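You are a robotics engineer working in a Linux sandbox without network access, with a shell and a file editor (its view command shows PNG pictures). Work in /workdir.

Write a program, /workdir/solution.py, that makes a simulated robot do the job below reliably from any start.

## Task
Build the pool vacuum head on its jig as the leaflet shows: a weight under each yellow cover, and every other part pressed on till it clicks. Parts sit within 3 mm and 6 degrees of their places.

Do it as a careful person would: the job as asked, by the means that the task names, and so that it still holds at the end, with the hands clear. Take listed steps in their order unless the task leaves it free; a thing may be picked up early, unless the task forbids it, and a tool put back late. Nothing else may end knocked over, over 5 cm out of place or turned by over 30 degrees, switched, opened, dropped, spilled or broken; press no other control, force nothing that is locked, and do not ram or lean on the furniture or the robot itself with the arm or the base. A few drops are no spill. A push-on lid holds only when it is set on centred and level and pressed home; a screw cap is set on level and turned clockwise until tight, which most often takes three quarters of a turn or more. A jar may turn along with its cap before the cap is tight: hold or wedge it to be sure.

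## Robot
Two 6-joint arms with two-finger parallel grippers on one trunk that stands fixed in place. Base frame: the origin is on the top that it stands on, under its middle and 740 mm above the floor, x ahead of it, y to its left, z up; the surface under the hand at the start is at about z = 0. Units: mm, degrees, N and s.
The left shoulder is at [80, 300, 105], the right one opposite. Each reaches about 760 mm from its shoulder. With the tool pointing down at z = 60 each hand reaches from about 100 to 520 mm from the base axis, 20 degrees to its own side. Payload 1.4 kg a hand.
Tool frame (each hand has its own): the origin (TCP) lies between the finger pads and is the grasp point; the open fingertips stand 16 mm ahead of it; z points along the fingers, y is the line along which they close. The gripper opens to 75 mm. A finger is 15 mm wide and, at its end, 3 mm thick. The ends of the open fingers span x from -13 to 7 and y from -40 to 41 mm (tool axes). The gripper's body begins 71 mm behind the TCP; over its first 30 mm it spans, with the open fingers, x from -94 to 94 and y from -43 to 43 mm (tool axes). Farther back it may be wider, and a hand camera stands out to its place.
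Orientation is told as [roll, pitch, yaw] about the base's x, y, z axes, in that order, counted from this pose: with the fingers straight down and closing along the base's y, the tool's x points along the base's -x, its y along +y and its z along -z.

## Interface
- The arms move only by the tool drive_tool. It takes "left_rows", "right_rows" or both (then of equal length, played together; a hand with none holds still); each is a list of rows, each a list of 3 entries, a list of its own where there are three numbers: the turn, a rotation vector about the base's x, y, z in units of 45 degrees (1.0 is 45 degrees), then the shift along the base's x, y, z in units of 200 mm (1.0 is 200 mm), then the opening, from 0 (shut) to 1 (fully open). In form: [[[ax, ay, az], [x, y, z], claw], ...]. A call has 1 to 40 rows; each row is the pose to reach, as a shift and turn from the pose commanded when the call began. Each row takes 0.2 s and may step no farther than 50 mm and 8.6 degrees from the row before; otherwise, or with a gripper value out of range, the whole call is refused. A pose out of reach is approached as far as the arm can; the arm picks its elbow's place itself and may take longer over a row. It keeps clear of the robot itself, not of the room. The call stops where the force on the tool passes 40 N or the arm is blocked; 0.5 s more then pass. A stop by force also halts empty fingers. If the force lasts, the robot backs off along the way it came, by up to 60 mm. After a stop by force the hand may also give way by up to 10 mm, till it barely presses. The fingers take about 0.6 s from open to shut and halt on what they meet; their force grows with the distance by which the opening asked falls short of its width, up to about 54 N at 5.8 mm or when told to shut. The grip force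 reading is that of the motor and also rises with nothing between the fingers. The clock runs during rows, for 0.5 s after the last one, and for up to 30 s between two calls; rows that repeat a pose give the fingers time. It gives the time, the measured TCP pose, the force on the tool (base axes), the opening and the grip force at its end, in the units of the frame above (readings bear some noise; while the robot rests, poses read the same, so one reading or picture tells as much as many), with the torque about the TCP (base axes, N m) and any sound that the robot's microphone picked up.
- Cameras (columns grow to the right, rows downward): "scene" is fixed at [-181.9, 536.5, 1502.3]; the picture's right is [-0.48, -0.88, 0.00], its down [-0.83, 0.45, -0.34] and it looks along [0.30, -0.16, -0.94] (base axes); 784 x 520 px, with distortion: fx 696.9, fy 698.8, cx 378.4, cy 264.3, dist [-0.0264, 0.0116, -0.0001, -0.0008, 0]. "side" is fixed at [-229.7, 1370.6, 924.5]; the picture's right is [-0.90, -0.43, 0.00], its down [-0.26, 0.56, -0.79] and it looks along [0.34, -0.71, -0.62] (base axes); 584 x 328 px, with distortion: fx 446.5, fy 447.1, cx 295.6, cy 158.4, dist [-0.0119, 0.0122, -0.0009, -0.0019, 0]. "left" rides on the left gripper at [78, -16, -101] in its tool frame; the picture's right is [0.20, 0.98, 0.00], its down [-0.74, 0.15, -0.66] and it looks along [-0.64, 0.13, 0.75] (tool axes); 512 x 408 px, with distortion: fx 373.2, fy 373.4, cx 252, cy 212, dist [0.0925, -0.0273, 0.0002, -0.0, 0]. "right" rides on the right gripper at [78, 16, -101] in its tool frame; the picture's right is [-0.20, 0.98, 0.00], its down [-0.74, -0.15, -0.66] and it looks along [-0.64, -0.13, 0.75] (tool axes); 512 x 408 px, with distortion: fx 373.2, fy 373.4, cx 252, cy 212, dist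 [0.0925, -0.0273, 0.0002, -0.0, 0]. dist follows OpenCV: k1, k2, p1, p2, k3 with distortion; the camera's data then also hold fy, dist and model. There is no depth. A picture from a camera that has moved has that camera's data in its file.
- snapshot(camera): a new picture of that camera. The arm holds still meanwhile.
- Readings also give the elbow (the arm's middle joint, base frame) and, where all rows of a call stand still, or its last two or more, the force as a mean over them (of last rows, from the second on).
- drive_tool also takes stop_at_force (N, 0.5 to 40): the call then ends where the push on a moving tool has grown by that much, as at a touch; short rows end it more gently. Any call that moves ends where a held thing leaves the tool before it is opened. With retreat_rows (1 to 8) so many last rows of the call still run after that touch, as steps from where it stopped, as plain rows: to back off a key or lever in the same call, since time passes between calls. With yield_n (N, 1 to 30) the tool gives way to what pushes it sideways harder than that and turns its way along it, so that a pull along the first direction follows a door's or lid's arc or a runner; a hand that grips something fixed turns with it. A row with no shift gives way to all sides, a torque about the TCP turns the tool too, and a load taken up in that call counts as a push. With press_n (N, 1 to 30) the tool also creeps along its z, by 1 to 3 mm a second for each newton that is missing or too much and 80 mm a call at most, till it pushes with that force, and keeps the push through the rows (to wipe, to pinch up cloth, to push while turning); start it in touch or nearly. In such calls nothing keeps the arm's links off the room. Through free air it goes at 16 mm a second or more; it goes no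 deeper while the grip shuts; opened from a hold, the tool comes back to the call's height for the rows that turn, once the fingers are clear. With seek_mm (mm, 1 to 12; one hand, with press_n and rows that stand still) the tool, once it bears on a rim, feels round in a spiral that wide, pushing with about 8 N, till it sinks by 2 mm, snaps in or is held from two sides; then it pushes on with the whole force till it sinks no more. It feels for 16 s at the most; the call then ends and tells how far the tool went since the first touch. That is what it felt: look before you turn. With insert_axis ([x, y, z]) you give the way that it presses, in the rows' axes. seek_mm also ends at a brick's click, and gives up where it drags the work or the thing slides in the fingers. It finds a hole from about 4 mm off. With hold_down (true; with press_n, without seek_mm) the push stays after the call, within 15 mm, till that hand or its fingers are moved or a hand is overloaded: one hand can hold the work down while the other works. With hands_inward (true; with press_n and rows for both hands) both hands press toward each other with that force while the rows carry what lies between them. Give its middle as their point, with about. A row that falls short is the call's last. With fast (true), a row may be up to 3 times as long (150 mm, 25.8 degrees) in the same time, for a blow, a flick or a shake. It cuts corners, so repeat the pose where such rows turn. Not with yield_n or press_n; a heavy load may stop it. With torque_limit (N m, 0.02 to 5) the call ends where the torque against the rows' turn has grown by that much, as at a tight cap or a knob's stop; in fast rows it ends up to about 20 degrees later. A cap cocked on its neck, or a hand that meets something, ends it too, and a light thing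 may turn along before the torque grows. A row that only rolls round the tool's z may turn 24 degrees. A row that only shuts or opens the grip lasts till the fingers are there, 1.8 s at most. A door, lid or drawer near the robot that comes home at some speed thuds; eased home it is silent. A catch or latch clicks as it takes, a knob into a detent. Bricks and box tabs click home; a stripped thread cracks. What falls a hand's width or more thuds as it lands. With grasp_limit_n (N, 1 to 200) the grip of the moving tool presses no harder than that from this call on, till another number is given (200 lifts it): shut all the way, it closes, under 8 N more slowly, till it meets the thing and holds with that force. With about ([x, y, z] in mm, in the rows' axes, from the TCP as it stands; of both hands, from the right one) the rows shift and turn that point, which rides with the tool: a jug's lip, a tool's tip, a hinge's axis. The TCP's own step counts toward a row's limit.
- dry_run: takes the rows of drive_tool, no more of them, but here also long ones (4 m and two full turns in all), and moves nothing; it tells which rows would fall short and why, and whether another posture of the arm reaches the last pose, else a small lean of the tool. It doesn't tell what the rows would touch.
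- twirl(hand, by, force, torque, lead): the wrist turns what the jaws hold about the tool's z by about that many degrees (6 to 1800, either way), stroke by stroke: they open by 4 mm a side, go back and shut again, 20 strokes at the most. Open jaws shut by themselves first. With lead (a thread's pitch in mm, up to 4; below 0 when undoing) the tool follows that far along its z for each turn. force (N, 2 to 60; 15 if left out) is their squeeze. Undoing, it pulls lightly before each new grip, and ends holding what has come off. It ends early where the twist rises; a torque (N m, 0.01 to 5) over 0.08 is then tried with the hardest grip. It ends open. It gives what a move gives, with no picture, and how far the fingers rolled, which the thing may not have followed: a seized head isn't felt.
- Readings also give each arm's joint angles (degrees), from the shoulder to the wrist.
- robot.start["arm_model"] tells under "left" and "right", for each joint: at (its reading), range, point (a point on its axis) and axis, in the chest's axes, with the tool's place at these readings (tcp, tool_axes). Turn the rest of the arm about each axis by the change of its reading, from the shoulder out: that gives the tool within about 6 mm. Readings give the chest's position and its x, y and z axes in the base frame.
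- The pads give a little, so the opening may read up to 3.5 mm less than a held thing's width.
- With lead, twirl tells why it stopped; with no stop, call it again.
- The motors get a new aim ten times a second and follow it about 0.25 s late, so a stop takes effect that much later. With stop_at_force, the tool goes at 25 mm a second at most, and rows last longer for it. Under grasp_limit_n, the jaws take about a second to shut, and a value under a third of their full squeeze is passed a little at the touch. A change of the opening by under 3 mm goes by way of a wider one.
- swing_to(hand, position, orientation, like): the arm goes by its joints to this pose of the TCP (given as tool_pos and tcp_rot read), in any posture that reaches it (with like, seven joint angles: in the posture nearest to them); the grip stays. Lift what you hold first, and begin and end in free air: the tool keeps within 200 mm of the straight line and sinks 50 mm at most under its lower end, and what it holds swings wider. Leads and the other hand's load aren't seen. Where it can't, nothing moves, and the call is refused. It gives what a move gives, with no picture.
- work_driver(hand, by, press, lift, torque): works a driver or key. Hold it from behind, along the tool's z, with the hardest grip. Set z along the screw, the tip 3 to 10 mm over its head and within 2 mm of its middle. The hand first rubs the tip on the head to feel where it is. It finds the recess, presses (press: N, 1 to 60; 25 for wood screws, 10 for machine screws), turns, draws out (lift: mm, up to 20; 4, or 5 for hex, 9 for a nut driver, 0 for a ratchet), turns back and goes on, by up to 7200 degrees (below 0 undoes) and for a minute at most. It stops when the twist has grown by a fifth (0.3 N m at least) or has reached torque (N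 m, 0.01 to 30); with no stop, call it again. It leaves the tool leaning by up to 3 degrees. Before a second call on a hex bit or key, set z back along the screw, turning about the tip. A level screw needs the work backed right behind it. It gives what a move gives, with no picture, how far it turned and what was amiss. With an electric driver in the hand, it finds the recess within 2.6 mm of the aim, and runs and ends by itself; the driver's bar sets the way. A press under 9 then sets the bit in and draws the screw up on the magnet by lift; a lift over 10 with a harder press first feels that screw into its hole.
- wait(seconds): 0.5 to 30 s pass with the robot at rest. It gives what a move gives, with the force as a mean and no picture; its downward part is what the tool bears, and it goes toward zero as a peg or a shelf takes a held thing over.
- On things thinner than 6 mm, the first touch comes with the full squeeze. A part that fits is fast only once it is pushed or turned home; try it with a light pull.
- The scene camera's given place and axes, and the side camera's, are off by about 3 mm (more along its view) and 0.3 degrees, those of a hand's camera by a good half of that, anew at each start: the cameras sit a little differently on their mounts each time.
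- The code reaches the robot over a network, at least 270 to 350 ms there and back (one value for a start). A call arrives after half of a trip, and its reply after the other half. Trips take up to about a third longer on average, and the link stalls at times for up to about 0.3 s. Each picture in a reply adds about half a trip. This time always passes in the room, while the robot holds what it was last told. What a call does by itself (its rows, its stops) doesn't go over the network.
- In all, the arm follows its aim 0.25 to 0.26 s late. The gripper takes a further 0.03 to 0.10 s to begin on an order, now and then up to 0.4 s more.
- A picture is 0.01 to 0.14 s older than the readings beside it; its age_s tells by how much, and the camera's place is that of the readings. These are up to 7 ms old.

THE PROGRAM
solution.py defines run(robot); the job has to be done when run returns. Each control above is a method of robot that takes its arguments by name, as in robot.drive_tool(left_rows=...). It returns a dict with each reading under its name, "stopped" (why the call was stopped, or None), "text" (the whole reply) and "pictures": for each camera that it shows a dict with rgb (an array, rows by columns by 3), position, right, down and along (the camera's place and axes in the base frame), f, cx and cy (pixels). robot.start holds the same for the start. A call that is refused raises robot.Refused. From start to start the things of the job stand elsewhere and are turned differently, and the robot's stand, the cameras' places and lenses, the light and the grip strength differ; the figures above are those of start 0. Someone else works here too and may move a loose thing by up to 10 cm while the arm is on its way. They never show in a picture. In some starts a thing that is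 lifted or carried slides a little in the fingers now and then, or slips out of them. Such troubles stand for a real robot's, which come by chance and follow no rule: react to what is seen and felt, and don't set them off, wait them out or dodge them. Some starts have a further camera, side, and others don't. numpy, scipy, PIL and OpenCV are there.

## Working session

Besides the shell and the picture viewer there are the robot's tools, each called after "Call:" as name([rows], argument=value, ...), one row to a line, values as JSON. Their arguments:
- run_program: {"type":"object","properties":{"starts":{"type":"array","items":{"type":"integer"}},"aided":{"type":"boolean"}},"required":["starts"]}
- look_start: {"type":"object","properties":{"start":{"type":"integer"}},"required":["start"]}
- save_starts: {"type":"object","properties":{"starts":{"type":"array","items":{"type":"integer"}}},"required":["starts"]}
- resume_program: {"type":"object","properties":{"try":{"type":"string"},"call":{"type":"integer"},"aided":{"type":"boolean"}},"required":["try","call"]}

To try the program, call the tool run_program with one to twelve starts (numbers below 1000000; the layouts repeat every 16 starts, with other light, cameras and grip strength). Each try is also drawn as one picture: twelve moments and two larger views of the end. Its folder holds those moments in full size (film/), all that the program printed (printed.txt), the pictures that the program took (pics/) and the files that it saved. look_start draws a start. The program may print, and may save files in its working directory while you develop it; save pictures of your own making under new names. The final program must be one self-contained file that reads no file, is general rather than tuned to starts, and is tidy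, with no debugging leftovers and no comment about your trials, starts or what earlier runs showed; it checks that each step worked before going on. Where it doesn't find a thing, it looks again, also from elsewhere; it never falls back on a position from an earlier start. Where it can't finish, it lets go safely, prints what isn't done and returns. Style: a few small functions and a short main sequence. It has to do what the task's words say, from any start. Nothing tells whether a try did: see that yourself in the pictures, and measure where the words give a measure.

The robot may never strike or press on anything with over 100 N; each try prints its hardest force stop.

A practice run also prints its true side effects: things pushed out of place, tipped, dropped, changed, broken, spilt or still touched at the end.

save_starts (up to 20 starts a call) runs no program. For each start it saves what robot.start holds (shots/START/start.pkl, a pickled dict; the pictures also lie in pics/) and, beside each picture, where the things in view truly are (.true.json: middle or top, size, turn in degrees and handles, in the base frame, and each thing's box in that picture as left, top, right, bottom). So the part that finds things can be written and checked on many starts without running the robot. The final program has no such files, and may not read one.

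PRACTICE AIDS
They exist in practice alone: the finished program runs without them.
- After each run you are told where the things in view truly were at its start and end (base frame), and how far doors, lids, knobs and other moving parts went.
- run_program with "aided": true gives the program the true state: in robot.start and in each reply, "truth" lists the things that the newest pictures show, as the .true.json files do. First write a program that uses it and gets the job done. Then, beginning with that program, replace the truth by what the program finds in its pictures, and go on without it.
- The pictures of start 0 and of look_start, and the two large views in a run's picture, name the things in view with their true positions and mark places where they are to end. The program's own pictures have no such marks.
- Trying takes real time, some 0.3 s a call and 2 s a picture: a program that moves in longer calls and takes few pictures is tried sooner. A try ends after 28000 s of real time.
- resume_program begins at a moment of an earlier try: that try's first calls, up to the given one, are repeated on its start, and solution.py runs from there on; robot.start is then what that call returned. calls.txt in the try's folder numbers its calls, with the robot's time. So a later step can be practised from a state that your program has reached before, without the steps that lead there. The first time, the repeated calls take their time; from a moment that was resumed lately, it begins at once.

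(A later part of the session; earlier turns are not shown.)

```bash
cd /workdir; ls; wc -l src/*.py; cat src/p7.py
```

```text
__pycache__
a.txt
b.txt
dev
fv.py
mont.py
pg.pkl
pics
poses.pkl
poses2.pkl
runs
shots
solution.py
src
src_bak1
start0
t.py
t1.py
t10.py
t11.py
t12.py
t13.py
t14.py
t15.py
t16.py
t17.py
t18.py
t19.py
t2.py
t20.py
t21.py
t22.py
t23.py
t24.py
t25.py
t26.py
t27.py
t28.py
t29.py
t3.py
t30.py
t31.py
t32.py
t33.py
t4.py
t5.py
t6.py
t7.py
t8.py
t9.py
v
  198 src/p1.py
  128 src/p2.py
  120 src/p3.py
  178 src/p4.py
  233 src/p5.py
  249 src/p6.py
  348 src/p7.py
 1454 total


# ---------------------------------------------------------------- looking

# x, y, z from the plate's middle, yaw, pitch, roll
PLATE_VIEWS = ((0, -20, 110, 0, 3, 0), (-20, 100, 100, 75, 10, 0), (0, -60, 90, 60, 10, -5), (20, -60, 120, -10, -12, 10),
               (5, -110, 100, -70, 20, 5), (-10, 20, 100, -75, 22, -4), (0, 130, 100, -50, 15, 0), (10, 60, 80, 20, 10, -12))


def belief_along(frame, X, *spreads):
    """A belief about X whose spreads are given along the axes of another frame."""
    axes = np.kron(np.eye(2), frame[:3, :3].T @ X[:3, :3])
    return axes.T @ belief(*spreads) @ axes


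def find_bench(arm):
    """Lifts the arm out of the scene camera's way, and finds the plate and what lies around it."""
    arm.follow([np.r_[arm.joints[0], TUCKED]])
    for lookout in LOOKOUTS * 2:
        arm.follow([lookout])
        camera = arm.look_from('scene')
        plate = find_plate(camera, shift(300, 350, PLATE_TOP), 210)
        plate, score = fit(camera, PLATE, plate, belief(10, 10, .1, .1, .1, 3), [(JIG, plate)], (5, 3, 2))
        if score > .3:
            bench = Bench(camera, plate)
            bench.take_stock(camera, bench.first_picture)
            return bench
    raise Setback('the base plate was not found')


def calibrate(arm, bench):
    """Learns from views of the plate where the hand truly is."""
    sights = []
    for x, y, z, yaw, pitch, roll in PLATE_VIEWS:
        q = arm.calibration.joints(shift(*bench.plate[:3, 3] + [x, y, z]) @ turn(z=yaw) @ turn(y=pitch) @ turn(x=roll) @ DOWN)
        if leeway(q) < 2 or arm.clearance(q, 75, bench.relief(), 22) < 15:
            continue
        travel(arm, bench, q)
        camera = arm.look()
        for _, finger, _ in fingers(75).solids:
            camera.blind_to(apply(arm.tool, finger.points))
        seen = find_plate(camera, bench.plate, 45)
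        seen, score = fit(camera, PLATE, seen, belief(20, 20, 8, 3, 3, 5), [(JIG, seen), *bench.things()], (20, 12, 8, 5, 3, 2))
        if score > .45:
            sights.append((arm.joints, bench.plate @ inv(seen) @ camera.pose))
            arm.calibration = Calibration.solve(sights)
    if len(sights) < 3:
        raise Setback('too few clear views of the plate')


def measure(arm, bench, part):
    """Corrects a loose part's pose by the hand camera: finely if that has seen it there, else by a search."""
    camera, kind = arm.look(), part.kind

    def best_fit(guesses, *spreads):
        fits = [fit(camera, kind.shape, X, belief_along(ORIGIN, X, *spreads), bench.around(X, part), (12, 8, 5, 3, 2)) for X in guesses]
        return max(fits, key=lambda found: found[1] - apart(found[0], part.pose) / 200)

    X, score = part.pose, 0
    if part.measured:
        across = (0, 0), (-4, 0), (4, 0), (0, -4), (0, 4)
        X, score = best_fit([shift(*camera.pose[:3, :2] @ step) @ part.pose for step in across], 1.2, 1.2, 1.2, 1.5, 1.5, 2)
    if score < .55:
        guesses = [part.pose] + [Y for _, Y in search(camera, kind, part.pose[:3, 3], 18 + kind.shape.radius / 2, bench.ground)[:3]]
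        found = best_fit([Y @ turn(z=roll) for Y in guesses for roll in ((0, -35, 35) if kind is HANDLE else (0,))], 10, 10, 3, 4, 4, 10)
        if found[1] > score + .1:
            X, score = found
    if score < (.33 if part.measured else .43):
        bench.loose.remove(part)
        bench.ghosts += [part] * (part.found is not None)
        raise Setback(f'the {kind.name} is not where it was seen')
    part.pose, part.measured = X, True


def inspect(arm, bench, part):
    arm.opening = 75
    travel(arm, bench, viewpoint(arm, bench, part.pose[:3, 3], 150 + 1.7 * part.kind.shape.radius))
    measure(arm, bench, part)


def sweep(arm, bench, kind):
    """Goes over the bench with the hand camera till it finds a part of this kind."""
    arm.opening = 75
    for azimuth, radius in product((60, 35, 10, -15, -40, -65, 85), (260, 400, 560)):
        with suppress(Setback):
            travel(arm, bench, viewpoint(arm, bench, apply(BASE @ turn(z=azimuth), [radius, 0, -90]), 320))
            bench.take_stock(arm.look())
        if bench.parts(kind):
            return


def survey(arm, bench):
    """Brings the bench up to date, looking from elsewhere as long as parts are missing."""
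    for lookout in LOOKOUTS:
        travel(arm, bench, lookout)
        camera = arm.look_from('scene')
        bench.forget_moved(camera)
        bench.take_stock(camera, bench.first_picture)
        if not any(map(bench.missing, KINDS)):
            break
    kind, _ = bench.vacant()[0]
    if not bench.parts(kind):
        bench.ghosts.clear()
        sweep(arm, bench, kind)
    for part in bench.loose:
        if not part.measured and (part.kind is HANDLE or bench.on_plate(part)):
            inspect(arm, bench, part)


def choose(arm, bench, kind, seat):
    """The next move. Before it takes a roundabout way or gives up, it has a close look at the parts in question."""
    while bench.parts(kind):
        move = next_move(arm, bench, kind, seat)
        direct = move.cost < CRAMPED and move.stop is None
        doubtful = [part for part in [move.part] + bench.parts(kind) * (move.part.kind is not kind or move.cost > CRAMPED) if not part.measured]
        if direct or not doubtful:
            if move.cost == np.inf:
                raise Setback(f'no way to take a {kind.name} to its seat')
            return move
        inspect(arm, bench, doubtful[0])
    raise Setback(f'no {kind.name} found')


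def sight_seat(arm, bench):
    """Finds the held part and the plate in one picture; corrects the one's pose and gives the other's."""
    camera, held, tool = arm.look(), arm.held, arm.tool
    shape, scenery = held.kind.shape, bench.around(tool)

    def fit_slid(x, z, swing):
        X = tool @ shift(x, 0, z + 11) @ turn(y=swing) @ shift(z=-11) @ held.pose
        return fit(camera, shape, X, belief_along(tool, X, 5, 1.2, 5, 2.5, 8, 2.5), scenery, (12, 8, 5, 3, 2))

    X = tool @ held.pose
    X, score = fit(camera, shape, X, belief_along(tool, X, .7, .7, .5, .7, .5, .7), scenery, (5, 3, 2))
    slides = product((0, -9, 9), (0, -7, 7), (0, -16, 16)) if score < .5 else [(0, 0, 0)]
    slid = max((fit_slid(*slide) for slide in slides), key=lambda found: found[1])
    if slid[1] > score + .08:
        X, score = slid
    plate, plate_score = fit(camera, PLATE, bench.plate, belief(4, 4, 3, 1, 1, 1.5), [(shape, X), *scenery[1:]], (12, 8, 5, 3, 2))
    if min(score, plate_score) < .3:
        raise Setback(f'the {held.kind.name} or its seat is not seen well')
    held.pose = inv(tool) @ X
    return plate


# ---------------------------------------------------------------- handling

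def hover(arm, bench, tool):
    travel(arm, bench, raised(arm.calibration.joints(tool), HOVER))


def widest_opening(arm, bench, move):
    q, relief = arm.calibration.joints(move.tool), bench.relief(move.part)
    openings = np.minimum(move.width + np.array([24, 16, 8, 4]), 75)
    return next((opening for margin in (2, 0) for opening in openings[:3] if arm.clearance(q, opening, relief, margin) > 0), openings[3])


def pick(arm, bench, move):
    """Takes a part after two looks at it, and gives the move as it turned out."""
    part, name = move.part, move.part.kind.name
    arm.opening = widest_opening(arm, bench, move)
    if (move.tool @ MOUNT)[2, 2] < -.53:
        hover(arm, bench, move.tool)
        measure(arm, bench, part)
    elif not part.measured:
        inspect(arm, bench, part)
    move = best_pick(arm, bench, part, move.onward, move.stops)
    if move.cost == np.inf:
        raise Setback(f'the {name} lies otherwise than it seemed')
    arm.opening = widest_opening(arm, bench, move)
    hover(arm, bench, move.tool)
    grip = inv(part.pose) @ move.tool
    over = apply(part.pose, part.kind.shape.points)[:, 2].max() + 8 - apply(move.tool, [0, 0, 16])[2]
    for _ in range(2):
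        arm.settle(shift(z=over) @ part.pose @ grip, 1)
        before = part.pose
        measure(arm, bench, part)
        if apart(before, part.pose) < 4:
            break
    arm.settle(shift(z=over) @ part.pose @ grip, 1)
    if norm(arm.settle(part.pose @ grip)) > 4:
        raise Setback(f'the fingers do not get down beside the {name}')
    arm.set_jaws(0)
    bench.loose.remove(part)
    if not move.grip.width - 5 < arm.gap < move.width + 4:
        raise Setback(f'the fingers missed the {name}')
    pose = inv(arm.tool) @ skewed(part.pose, move.skew)
    arm.held, arm.held_width = Part(part.kind, shift(y=-pose[1, 3]) @ pose), arm.gap
    arm.move(shift(z=HOVER) @ arm.tool)
    return move


def landing(arm, bench, poses, steadiness=0):
    """The best tool pose that brings the held part to one of these poses; steadiness favours the present turn."""
    twins = arm.held.kind.twins[::3 if len(poses) > 1 and len(arm.held.kind.twins) > 4 else 1]
    tools = (np.array(poses)[:, None] @ twins @ inv(arm.held.pose)).reshape(-1, 4, 4)
    costs = effort(arm, bench, bench.relief(), tools, min(arm.gap, 70), 3) + steadiness * angle(tools, arm.tool)
    if not np.isfinite(costs).any():
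        raise Setback(f'the {arm.held.kind.name} cannot be placed as it is held')
    return tools[costs.argmin()]


def lower(arm, goal, height, lag):
    """Goes down from a height over the goal till a click, or till the hand stays this far behind; gives the height aimed at."""
    while not arm.clicked and height > -12:
        height -= 1.5
        miss = arm.move(shift(z=height) @ goal)
        if -miss[2] > lag:
            break
        if height > arm.held.kind.entry:
            arm.lead += np.clip(.7 * miss, -1, 1) * [1, 1, .5]
    return height


def wiggle(arm):
    """Feels round in a small spiral, so that a part that bears on a rim slips in."""
    arm.play([shift(k / 9 * np.cos(k), k / 9 * np.sin(k)) @ arm.command for k in range(1, 23)] + [arm.command])


def let_go(arm):
    """Opens a little and rises; gives the part that was left."""
    part, arm.held = Part(arm.held.kind, arm.tool @ arm.held.pose), None
    arm.set_jaws(arm.gap + 10)
    arm.move(shift(z=HOVER) @ arm.tool)
    return part


def put_down(arm, bench, poses):
    goal = landing(arm, bench, poses)
    hover(arm, bench, goal)
    arm.settle(shift(z=7) @ goal, 1)
    arm.clicked = False
    arm.move(shift(z=lower(arm, goal, 7, 1.8) + 1.5) @ goal)
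    bench.loose.append(let_go(arm))


def line_up(arm, bench, seat):
    """Brings the held part just over its seat till two looks agree; gives the tool pose that seats it."""
    plate = sight_seat(arm, bench)
    goal = plate @ inv(bench.plate) @ landing(arm, bench, [bench.plate @ seat], .1)
    if angle(goal, arm.tool) > 10:
        hover(arm, bench, goal)
    for _ in range(4):
        arm.settle(shift(z=arm.held.kind.entry + 7) @ goal, 1)
        goals = sight_seat(arm, bench) @ seat @ arm.held.kind.twins @ inv(arm.held.pose)
        before, goal = goal, goals[angle(goals, goal).argmin()]
        if norm((goal - before)[:2, 3]) < 1.5 and angle(goal, before) < 2.5:
            break
    return goal


def press_home(arm, goal):
    """Lowers the held part into its seat; tells whether it clicked or, if it has no catch, sank."""
    kind = arm.held.kind
    arm.clicked = False
    height = lower(arm, goal, kind.entry + 7, 2.8 if kind.clicks else 2)
    if not arm.clicked:
        wiggle(arm)
    *off, proud = (arm.tool - goal)[:3, 3]
    if not kind.clicks:
        return proud < 2.6 and norm(off) < 3
    lower(arm, goal, height, 7 if proud < 6 else 4)
    return arm.clicked


def check_seated(arm, bench, part, seat):
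    """A part with a catch must not have popped out, and one without must be seen in its seat; else it counts as loose."""
    seated = arm.clicked
    if not part.kind.clicks:
        camera, scenery = arm.look(), bench.around(part.pose)
        part.pose, score = fit(camera, part.kind.shape, part.pose, belief(4, 4, 3, 4, 4, 4), scenery)
        plate, _ = fit(camera, PLATE, bench.plate, belief(4, 4, 3, 1, 1, 1.5), [(part.kind.shape, part.pose), *scenery[1:]], (12, 8, 5, 3, 2))
        seated = score > .3 and apart(part.pose, plate @ seat) < 2.6 and angle(part.pose @ part.kind.twins, plate).min() < 3.5
    if not seated:
        bench.loose.append(part)
        raise Setback(f'the {part.kind.name} does not sit in its seat')


def insert(arm, bench, seat):
    kind = arm.held.kind
    hover(arm, bench, landing(arm, bench, [bench.plate @ seat]))
    for _ in range(3):
        goal = line_up(arm, bench, seat)
        if press_home(arm, goal):
            part = let_go(arm)
            check_seated(arm, bench, part, seat)
            bench.seated.append(Part(kind, bench.plate @ seat))
            return
        arm.move(shift(z=kind.entry + 15) @ goal)
    raise Setback(f'the {kind.name} does not go home')


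def recover(arm, bench):
    """Lifts the hand, and puts down what it holds: steadily if it can, else as it hangs."""
    bench.shunned.append(arm.tool)
    with suppress(Setback):
        if not arm.held and not arm.opening:
            arm.set_jaws(arm.gap + 10)
        arm.move(shift(z=HOVER) @ arm.tool)
    with suppress(Setback):
        if arm.held:
            put_down(arm, bench, bench.resting_poses(arm.held.kind))
    with suppress(Setback):
        if arm.held:
            kind, hanging = arm.held.kind, DOWN @ shift(*-arm.held.pose[:3, 3]) @ arm.held.pose
            put_down(arm, bench, [spot @ shift(z=kind.height(hanging) + 8) @ hanging for spot in bench.free_spots(kind)])


# ---------------------------------------------------------------- the job

def advance(arm, bench):
    """One move: a part to the next seat, or to the table on its way there."""
    if arm.held:
        raise Setback(f'the {arm.held.kind.name} is still in the hand')
    survey(arm, bench)
    kind, seat = bench.vacant()[0]
    move = pick(arm, bench, choose(arm, bench, kind, bench.plate @ seat))
    if move.stop is None:
        insert(arm, bench, seat)
    else:
        put_down(arm, bench, [move.stop])


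def assemble(arm, bench):
    """Goes on till all seats are filled, or twenty moves in a row have filled none."""
    best = idle = 0
    while bench.vacant() and idle < 20:
        try:
            advance(arm, bench)
        except Setback as why:
            print(f'Trying again: {why}.')
            recover(arm, bench)
        best, idle = (len(bench.seated), 0) if len(bench.seated) > best else (best, idle + 1)


def run(robot):
    arm = Arm(robot)
    try:
        bench = find_bench(arm)
        calibrate(arm, bench)
    except Setback as why:
        print(f'Nothing is built: {why}.')
        return
    assemble(arm, bench)
    with suppress(Setback):
        travel(arm, bench, LOOKOUTS[0])
    left = Counter(kind.name for kind, _ in bench.vacant())
    print('Not fitted: ' + ', '.join(f'{count} x {name}' for name, count in left.items()) if left else 'The vacuum head is built.')
```

```bash
cd /workdir; cat src/p6.py
```

```text
# ---------------------------------------------------------------- what is known of the bench

class Bench:
    """The plate and the parts; also where a part was looked for in vain, and tool poses that failed."""

    def __init__(self, camera, plate):
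        self.plate = plate
        *boards, self.leaflet = [(shape, find_flat(camera, shape, plate @ shift(*usual, -PLATE_TOP))) for shape, usual in BESIDE_JIG]
        self.fixtures = [(PLATE, plate), (JIG, plate), *boards]
        self.ground = Relief(self.fixtures)
        self.room = Relief([self.leaflet, (WALL, plate), (ROBOT, ORIGIN)], self.ground)
        self.loose, self.seated, self.ghosts, self.shunned, self.first_picture = [], [], [], [], camera

    def things(self, without=None):
        return [(part.kind.shape, part.pose) for part in self.loose + self.seated if part is not without]

    def relief(self, without=None):
        return Relief(self.things(without), self.room)

    def around(self, X, without=None):
        """The plate, first, and whatever else may show beside something at X."""
        return self.fixtures + [(shape, Y) for shape, Y in self.things(without) if apart(X, Y) < 220]

    def parts(self, kind):
        return [part for part in self.loose if part.kind is kind]

    def vacant(self):
        """(kind, seat on the plate) of what is still to be fitted, in the leaflet's order."""
        return [(kind, shift(*seat)) for kind in KINDS for seat in kind.seats
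                if not any(part.kind is kind and apart(part.pose, self.plate @ shift(*seat)) < 1 for part in self.seated)]

    def missing(self, kind):
        return len(kind.seats) - sum(part.kind is kind for part in self.loose + self.seated)

    def on_plate(self, part):
        return (abs(apply(inv(self.plate) @ part.pose, part.kind.shape.points)[:, :2]) < [88, 178]).all(1).any()

    def forget_moved(self, camera):
        """Drops the loose parts at whose place the scene camera's picture differs from its last one,
        and the weights in whose pocket it shows the blue plate."""
        for part in self.loose[:]:
            moved = changed(part.picture or camera, camera, part)
            if moved:
                self.loose.remove(part)
            elif moved is not None:
                part.picture = camera
        for part in self.seated[:]:
            top = apply(part.pose, box(30, 10, (7,)))
            if part.kind is WEIGHT and (tints(camera.colours(camera.project(top[None])))[1] < -.5)[0, camera.shows(top)].sum() > 2:
                self.seated.remove(part)

    def take_stock(self, camera, before=None):
        """Adds the likeliest finds in a picture for the parts that are missing. Each vain look tells against a find."""
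        camera.blind_to(apply(self.leaflet[1], np.r_[LEAFLET.points, box((0, 180), 424, (0,))]))
        camera.blind_to(box((-300, -55), (-300, 1000), (0,)))
        finds = list(detect(camera, self.plate, self.ground, list(filter(self.missing, KINDS)), before))
        for part, ghost in product(finds, self.ghosts):
            part.likeness -= .13 * (ghost.kind is part.kind and apart(ghost.found, part.pose) < 15)
        for part in sorted(finds, key=lambda part: -part.likeness):
            if (part.likeness > part.kind.least and self.missing(part.kind)
                    and not any(overlap(camera, part, other) for other in self.loose + self.seated)):
                self.loose.append(part)

    def free_spots(self, kind, without=None, count=3):
        """Bare places on the table that have room for a part, within easy reach and well apart."""
        places = (BASE @ turn(z=np.arange(-55, 95, 3))[:, None] @ shift(np.arange(230, 440, 15), 0, -BASE[2, 3])).reshape(-1, 4, 4)
        relief, spots = self.relief(without), []
        room = sum(relief.at(places[:, :3, 3], int(kind.shape.radius) + extra) < 1 for extra in (8, 24, 44))
        merit = room - abs(apart(places, BASE) - 370) / 400 - np.exp(-places[:, 0, 3] / 80)
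        for index in np.argsort(-merit):
            if room[index] and all(apart(places[index], spot) > 70 for spot in spots):
                spots.append(shift(*places[index, :3, 3]))
        return spots[:count]

    def resting_poses(self, kind, without=None):
        """Poses in which a part could be put down on the table."""
        poses = [spot @ shift(z=kind.height(rest)) @ turn(z=yaw) @ rest for spot in self.free_spots(kind, without)
                 for rest, yaws in kind.rests[:kind.steady] for yaw in yaws]
        return np.reshape(poses, (-1, 4, 4))


# ---------------------------------------------------------------- planning

HOVER = 45     # the hand comes straight down from this height to wherever it takes or leaves a part
REGRASP = 14   # what it costs to put a part down and take it anew
CRAMPED = 60   # and to work where the hand may brush against something
TUCKED = inverse(shift(360, 300, 220) @ turn(y=-35) @ DOWN)[1:]
LOOKOUTS = np.r_[-140, inverse(shift(460, 300, 220) @ turn(y=-35) @ DOWN)[1:]], np.r_[45, TUCKED]


def tightness(arm, relief, q, widths, tolerance):
    """What it costs that there is little room around the hand in these postures."""
    costs, tight = np.zeros(len(q)), np.arange(len(q))
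    for slack, margin, cost in (20, 8, 1.5), (14, 2, 6.5), (8, 0, CRAMPED), (3, -2, np.inf):
        if len(tight):
            tight = tight[arm.clearance(q[tight], np.minimum(widths[tight] + slack, 75), relief, margin) < min(margin, 0) - tolerance]
            costs[tight] = cost
    return costs


def effort(arm, bench, relief, tools, widths, tolerance=0):
    """What it costs to come down to each tool pose with a part of that width; infinite where that cannot be."""
    costs, widths = np.full(tools.shape[:-2], np.inf), np.broadcast_to(widths, tools.shape[:-2])
    able = (tools[..., 2, 2] < -.4) & (abs(tools[..., 2, 1]) < .45) & (widths < 72)
    if able.any():
        q = arm.calibration.joints(tools[able])
        fine = (leeway(q) > 3) & (apart(forward(raised(q, HOVER)), shift(z=HOVER) @ forward(q)) < 16)
        able[able.copy()], q = fine, q[fine]
    if able.any():
        T = tools[able]
        costs[able] = (tightness(arm, relief, q, widths[able], tolerance) + abs(q[:, 5]) / 100 + np.exp((46 - q[:, 2]) / 7)
                       + 6 * np.exp(-leeway(q) / 10) + 4 * np.exp(-leeway(raised(q, HOVER)) / 4)
                       + 4 * np.arccos(-T[:, 2, 2].clip(-1, 1)) + 10 * abs(T[:, 2, 1])
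                       + sum(8 * np.exp(-(apart(T, bad) / 20) ** 2 - (angle(T, bad) / 15) ** 2) for bad in bench.shunned))
    return costs


def grip_costs(arm, bench, relief, kind, X, spare=0, coarse=False):
    """The cost and the tool's pose of each grip on a part at X."""
    twins = kind.twins[::3 if coarse and len(kind.twins) > 4 else 1]
    tools = X @ twins[:, None] @ np.array([grip.pose for grip in kind.grips])
    costs = effort(arm, bench, relief, tools, [grip.width + spare for grip in kind.grips])
    costs[(tools @ [0, 0, 16, 1])[..., 2] + HOVER - 10 < apply(X, kind.shape.points)[:, 2].max()] = np.inf
    best = costs.argmin(0), np.arange(len(kind.grips))
    return costs[best] + [grip.cost / 2 for grip in kind.grips], tools[best]


@dataclass
class Move:
    cost: float
    part: Part
    grip: Grip
    tool: np.ndarray
    skew: np.ndarray  # rotation vector by which the closing jaws turn the part
    onward: np.ndarray
    stops: np.ndarray

    @property
    def stop(self):
        """Where the part is put down on the way, or None."""
        return None if self.stops is None else self.stops[self.part.kind.grips.index(self.grip)]

    @property
    def width(self):
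        return self.grip.width + norm(self.skew) / 2


def skewed(X, skew):
    return shift(*X[:3, 3]) @ turn(*skew) @ shift(*-X[:3, 3]) @ X


def best_pick(arm, bench, part, onward, stops=None):
    """The best way to take a part, given for each grip what it costs from there on and where it stops.
    On its way to the table a part may be taken askew, and a wheel also leaning."""
    moves, relief, outward = [], bench.relief(part), unit((part.pose - BASE)[:2, 3])
    skews = product((0, -14, -26) if part.kind is WHEEL else (0,), (0, -13, 13, -26, 26))
    for lean, yaw in [(0, 0)] if stops is None else skews:
        skew, extra = np.r_[lean * outward, yaw], abs(yaw) / 3 + abs(lean)
        if all(move.cost > onward.min() + extra for move in moves) or not moves:
            costs, tools = grip_costs(arm, bench, relief, part.kind, skewed(part.pose, skew), norm(skew) / 2)
            g = (costs + onward).argmin()
            moves.append(Move(costs[g] + onward[g] + extra, part, part.kind.grips[g], tools[g], skew, onward, stops))
    return min(moves, key=lambda move: move.cost)


def plan(arm, bench, parts, seat, aside=False):
    """The best first move on the way of one of the parts to a seat; aside, it is one to the table."""
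    kind, only = parts[0].kind, parts[0] if len(parts) == 1 else None
    relief = bench.relief(only)
    direct = grip_costs(arm, bench, bench.room if aside else relief, kind, seat)[0]
    direct[[not grip.suits_seat for grip in kind.grips]] = np.inf
    moves = [best_pick(arm, bench, part, direct + (np.inf if aside else 0)) for part in parts]
    if min(move.cost for move in moves) > REGRASP + 4 and len(poses := bench.resting_poses(kind, None if aside else only)):
        resting, onward = np.array([grip_costs(arm, bench, relief, kind, X, coarse=True)[0] for X in poses]), direct
        for _ in range(3):
            via = resting + REGRASP + (resting + onward).min(1, keepdims=True)
            onward = np.minimum(direct, via.min(0))
        moves += [best_pick(arm, bench, part, via.min(0), poses[via.argmin(0)]) for part in parts]
    return min(moves, key=lambda move: move.cost)


def next_move(arm, bench, kind, seat):
    """Clears the plate first, and clears away what keeps the hand from the parts or from their seat."""
    def aside(part):
        return plan(arm, bench, [part], bench.plate @ shift(*part.kind.seats[-1]), aside=True)

    def distance(other):
        return min(apart(other.pose, X) for X in (seat, *[part.pose for part in parts]))

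    def cost_without(other):
        bench.loose.remove(other)
        cost = plan(arm, bench, parts, seat).cost
        bench.loose.append(other)
        return cost

    parts = bench.parts(kind)
    for part in filter(bench.on_plate, bench.loose):
        if (move := plan(arm, bench, [part], seat) if part.kind is kind else aside(part)).cost < np.inf:
            return move
    best = plan(arm, bench, parts, seat)
    if best.cost > CRAMPED:
        eased = {other: cost_without(other) for other in sorted(bench.loose, key=distance) if other not in parts and distance(other) < 220}
        for other in sorted(eased, key=eased.get):
            if eased[other] <= best.cost - 25 and (move := aside(other)).cost < best.cost:
                return move
    return best


def raised(q, height):
    """The posture with the hand that much higher, as nearly as the joints allow."""
    return within_limits(inverse(shift(z=height) @ forward(q)), np.minimum(q[..., 2], 42)) if height else q


def travel(arm, bench, goal):
    """Goes to a posture by the shortest way that passes well clear of everything."""
    start, relief, best = arm.joints, bench.relief(), (np.inf, None, None)
    opening = arm.gap if arm.held else max(arm.gap, arm.opening)
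    ends = [[raised(q, height) for height in (0, 45, 100, 170)] for q in (start, goal)]
    ways = [[start, a, *via, b, goal] for a, b in product(*ends) for via in ([], [np.r_[a[0], TUCKED], np.r_[b[0], TUCKED]])]
    for way in sorted(ways, key=lambda way: len(between(way, 1.5))):
        q = between(way, 1.5)
        if len(q) > best[0]:
            break
        near, wide = (arm.clearance(q, opening, relief, margin) for margin in (2, 22))
        cost = len(q) + 15 * np.clip(1 - wide / 22, 0, 1).sum() + 300 * (near < 0).sum()
        if cost < best[0]:
            best = cost, way, near
    _, way, near = best
    if near.min() < min(-3, near[0] - 3):
        raise Setback('no free way')
    arm.follow(way[1:])


def viewpoint(arm, bench, target, distance):
    """A posture from which the hand camera looks down steeply on a point, from about this distance."""
    azimuth = np.degrees(np.arctan2(*(target - BASE[:3, 3])[1::-1]))
    pitch, roll, spin, farther = np.array(list(product(range(-60, 31, 10), range(-40, 41, 10), range(-110, 111, 20), (1, 1.2, 1.5)))).T
    turns = turn(z=azimuth) @ turn(y=pitch) @ turn(x=roll) @ turn(z=spin) @ DOWN
    cameras = turns @ MOUNT
    lines = cameras[:, :3, :3] @ unit(np.array([0, -.2, 1]))
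    q = arm.calibration.joints(shift(*(target - distance * farther[:, None] * lines - cameras[:, :3, 3]).T) @ turns)
    costs = abs(lines[:, 2] + .87) + farther / 4 + np.exp((28 - q[:, 2]) / 10) + abs(roll) / 400
    able = np.flatnonzero(leeway(q) > 5)
    able = able[arm.clearance(q[able], 75, bench.relief(), 14) > 15]
    if not len(able):
        raise Setback('no place to look from')
    return q[able[costs[able].argmin()]]
```

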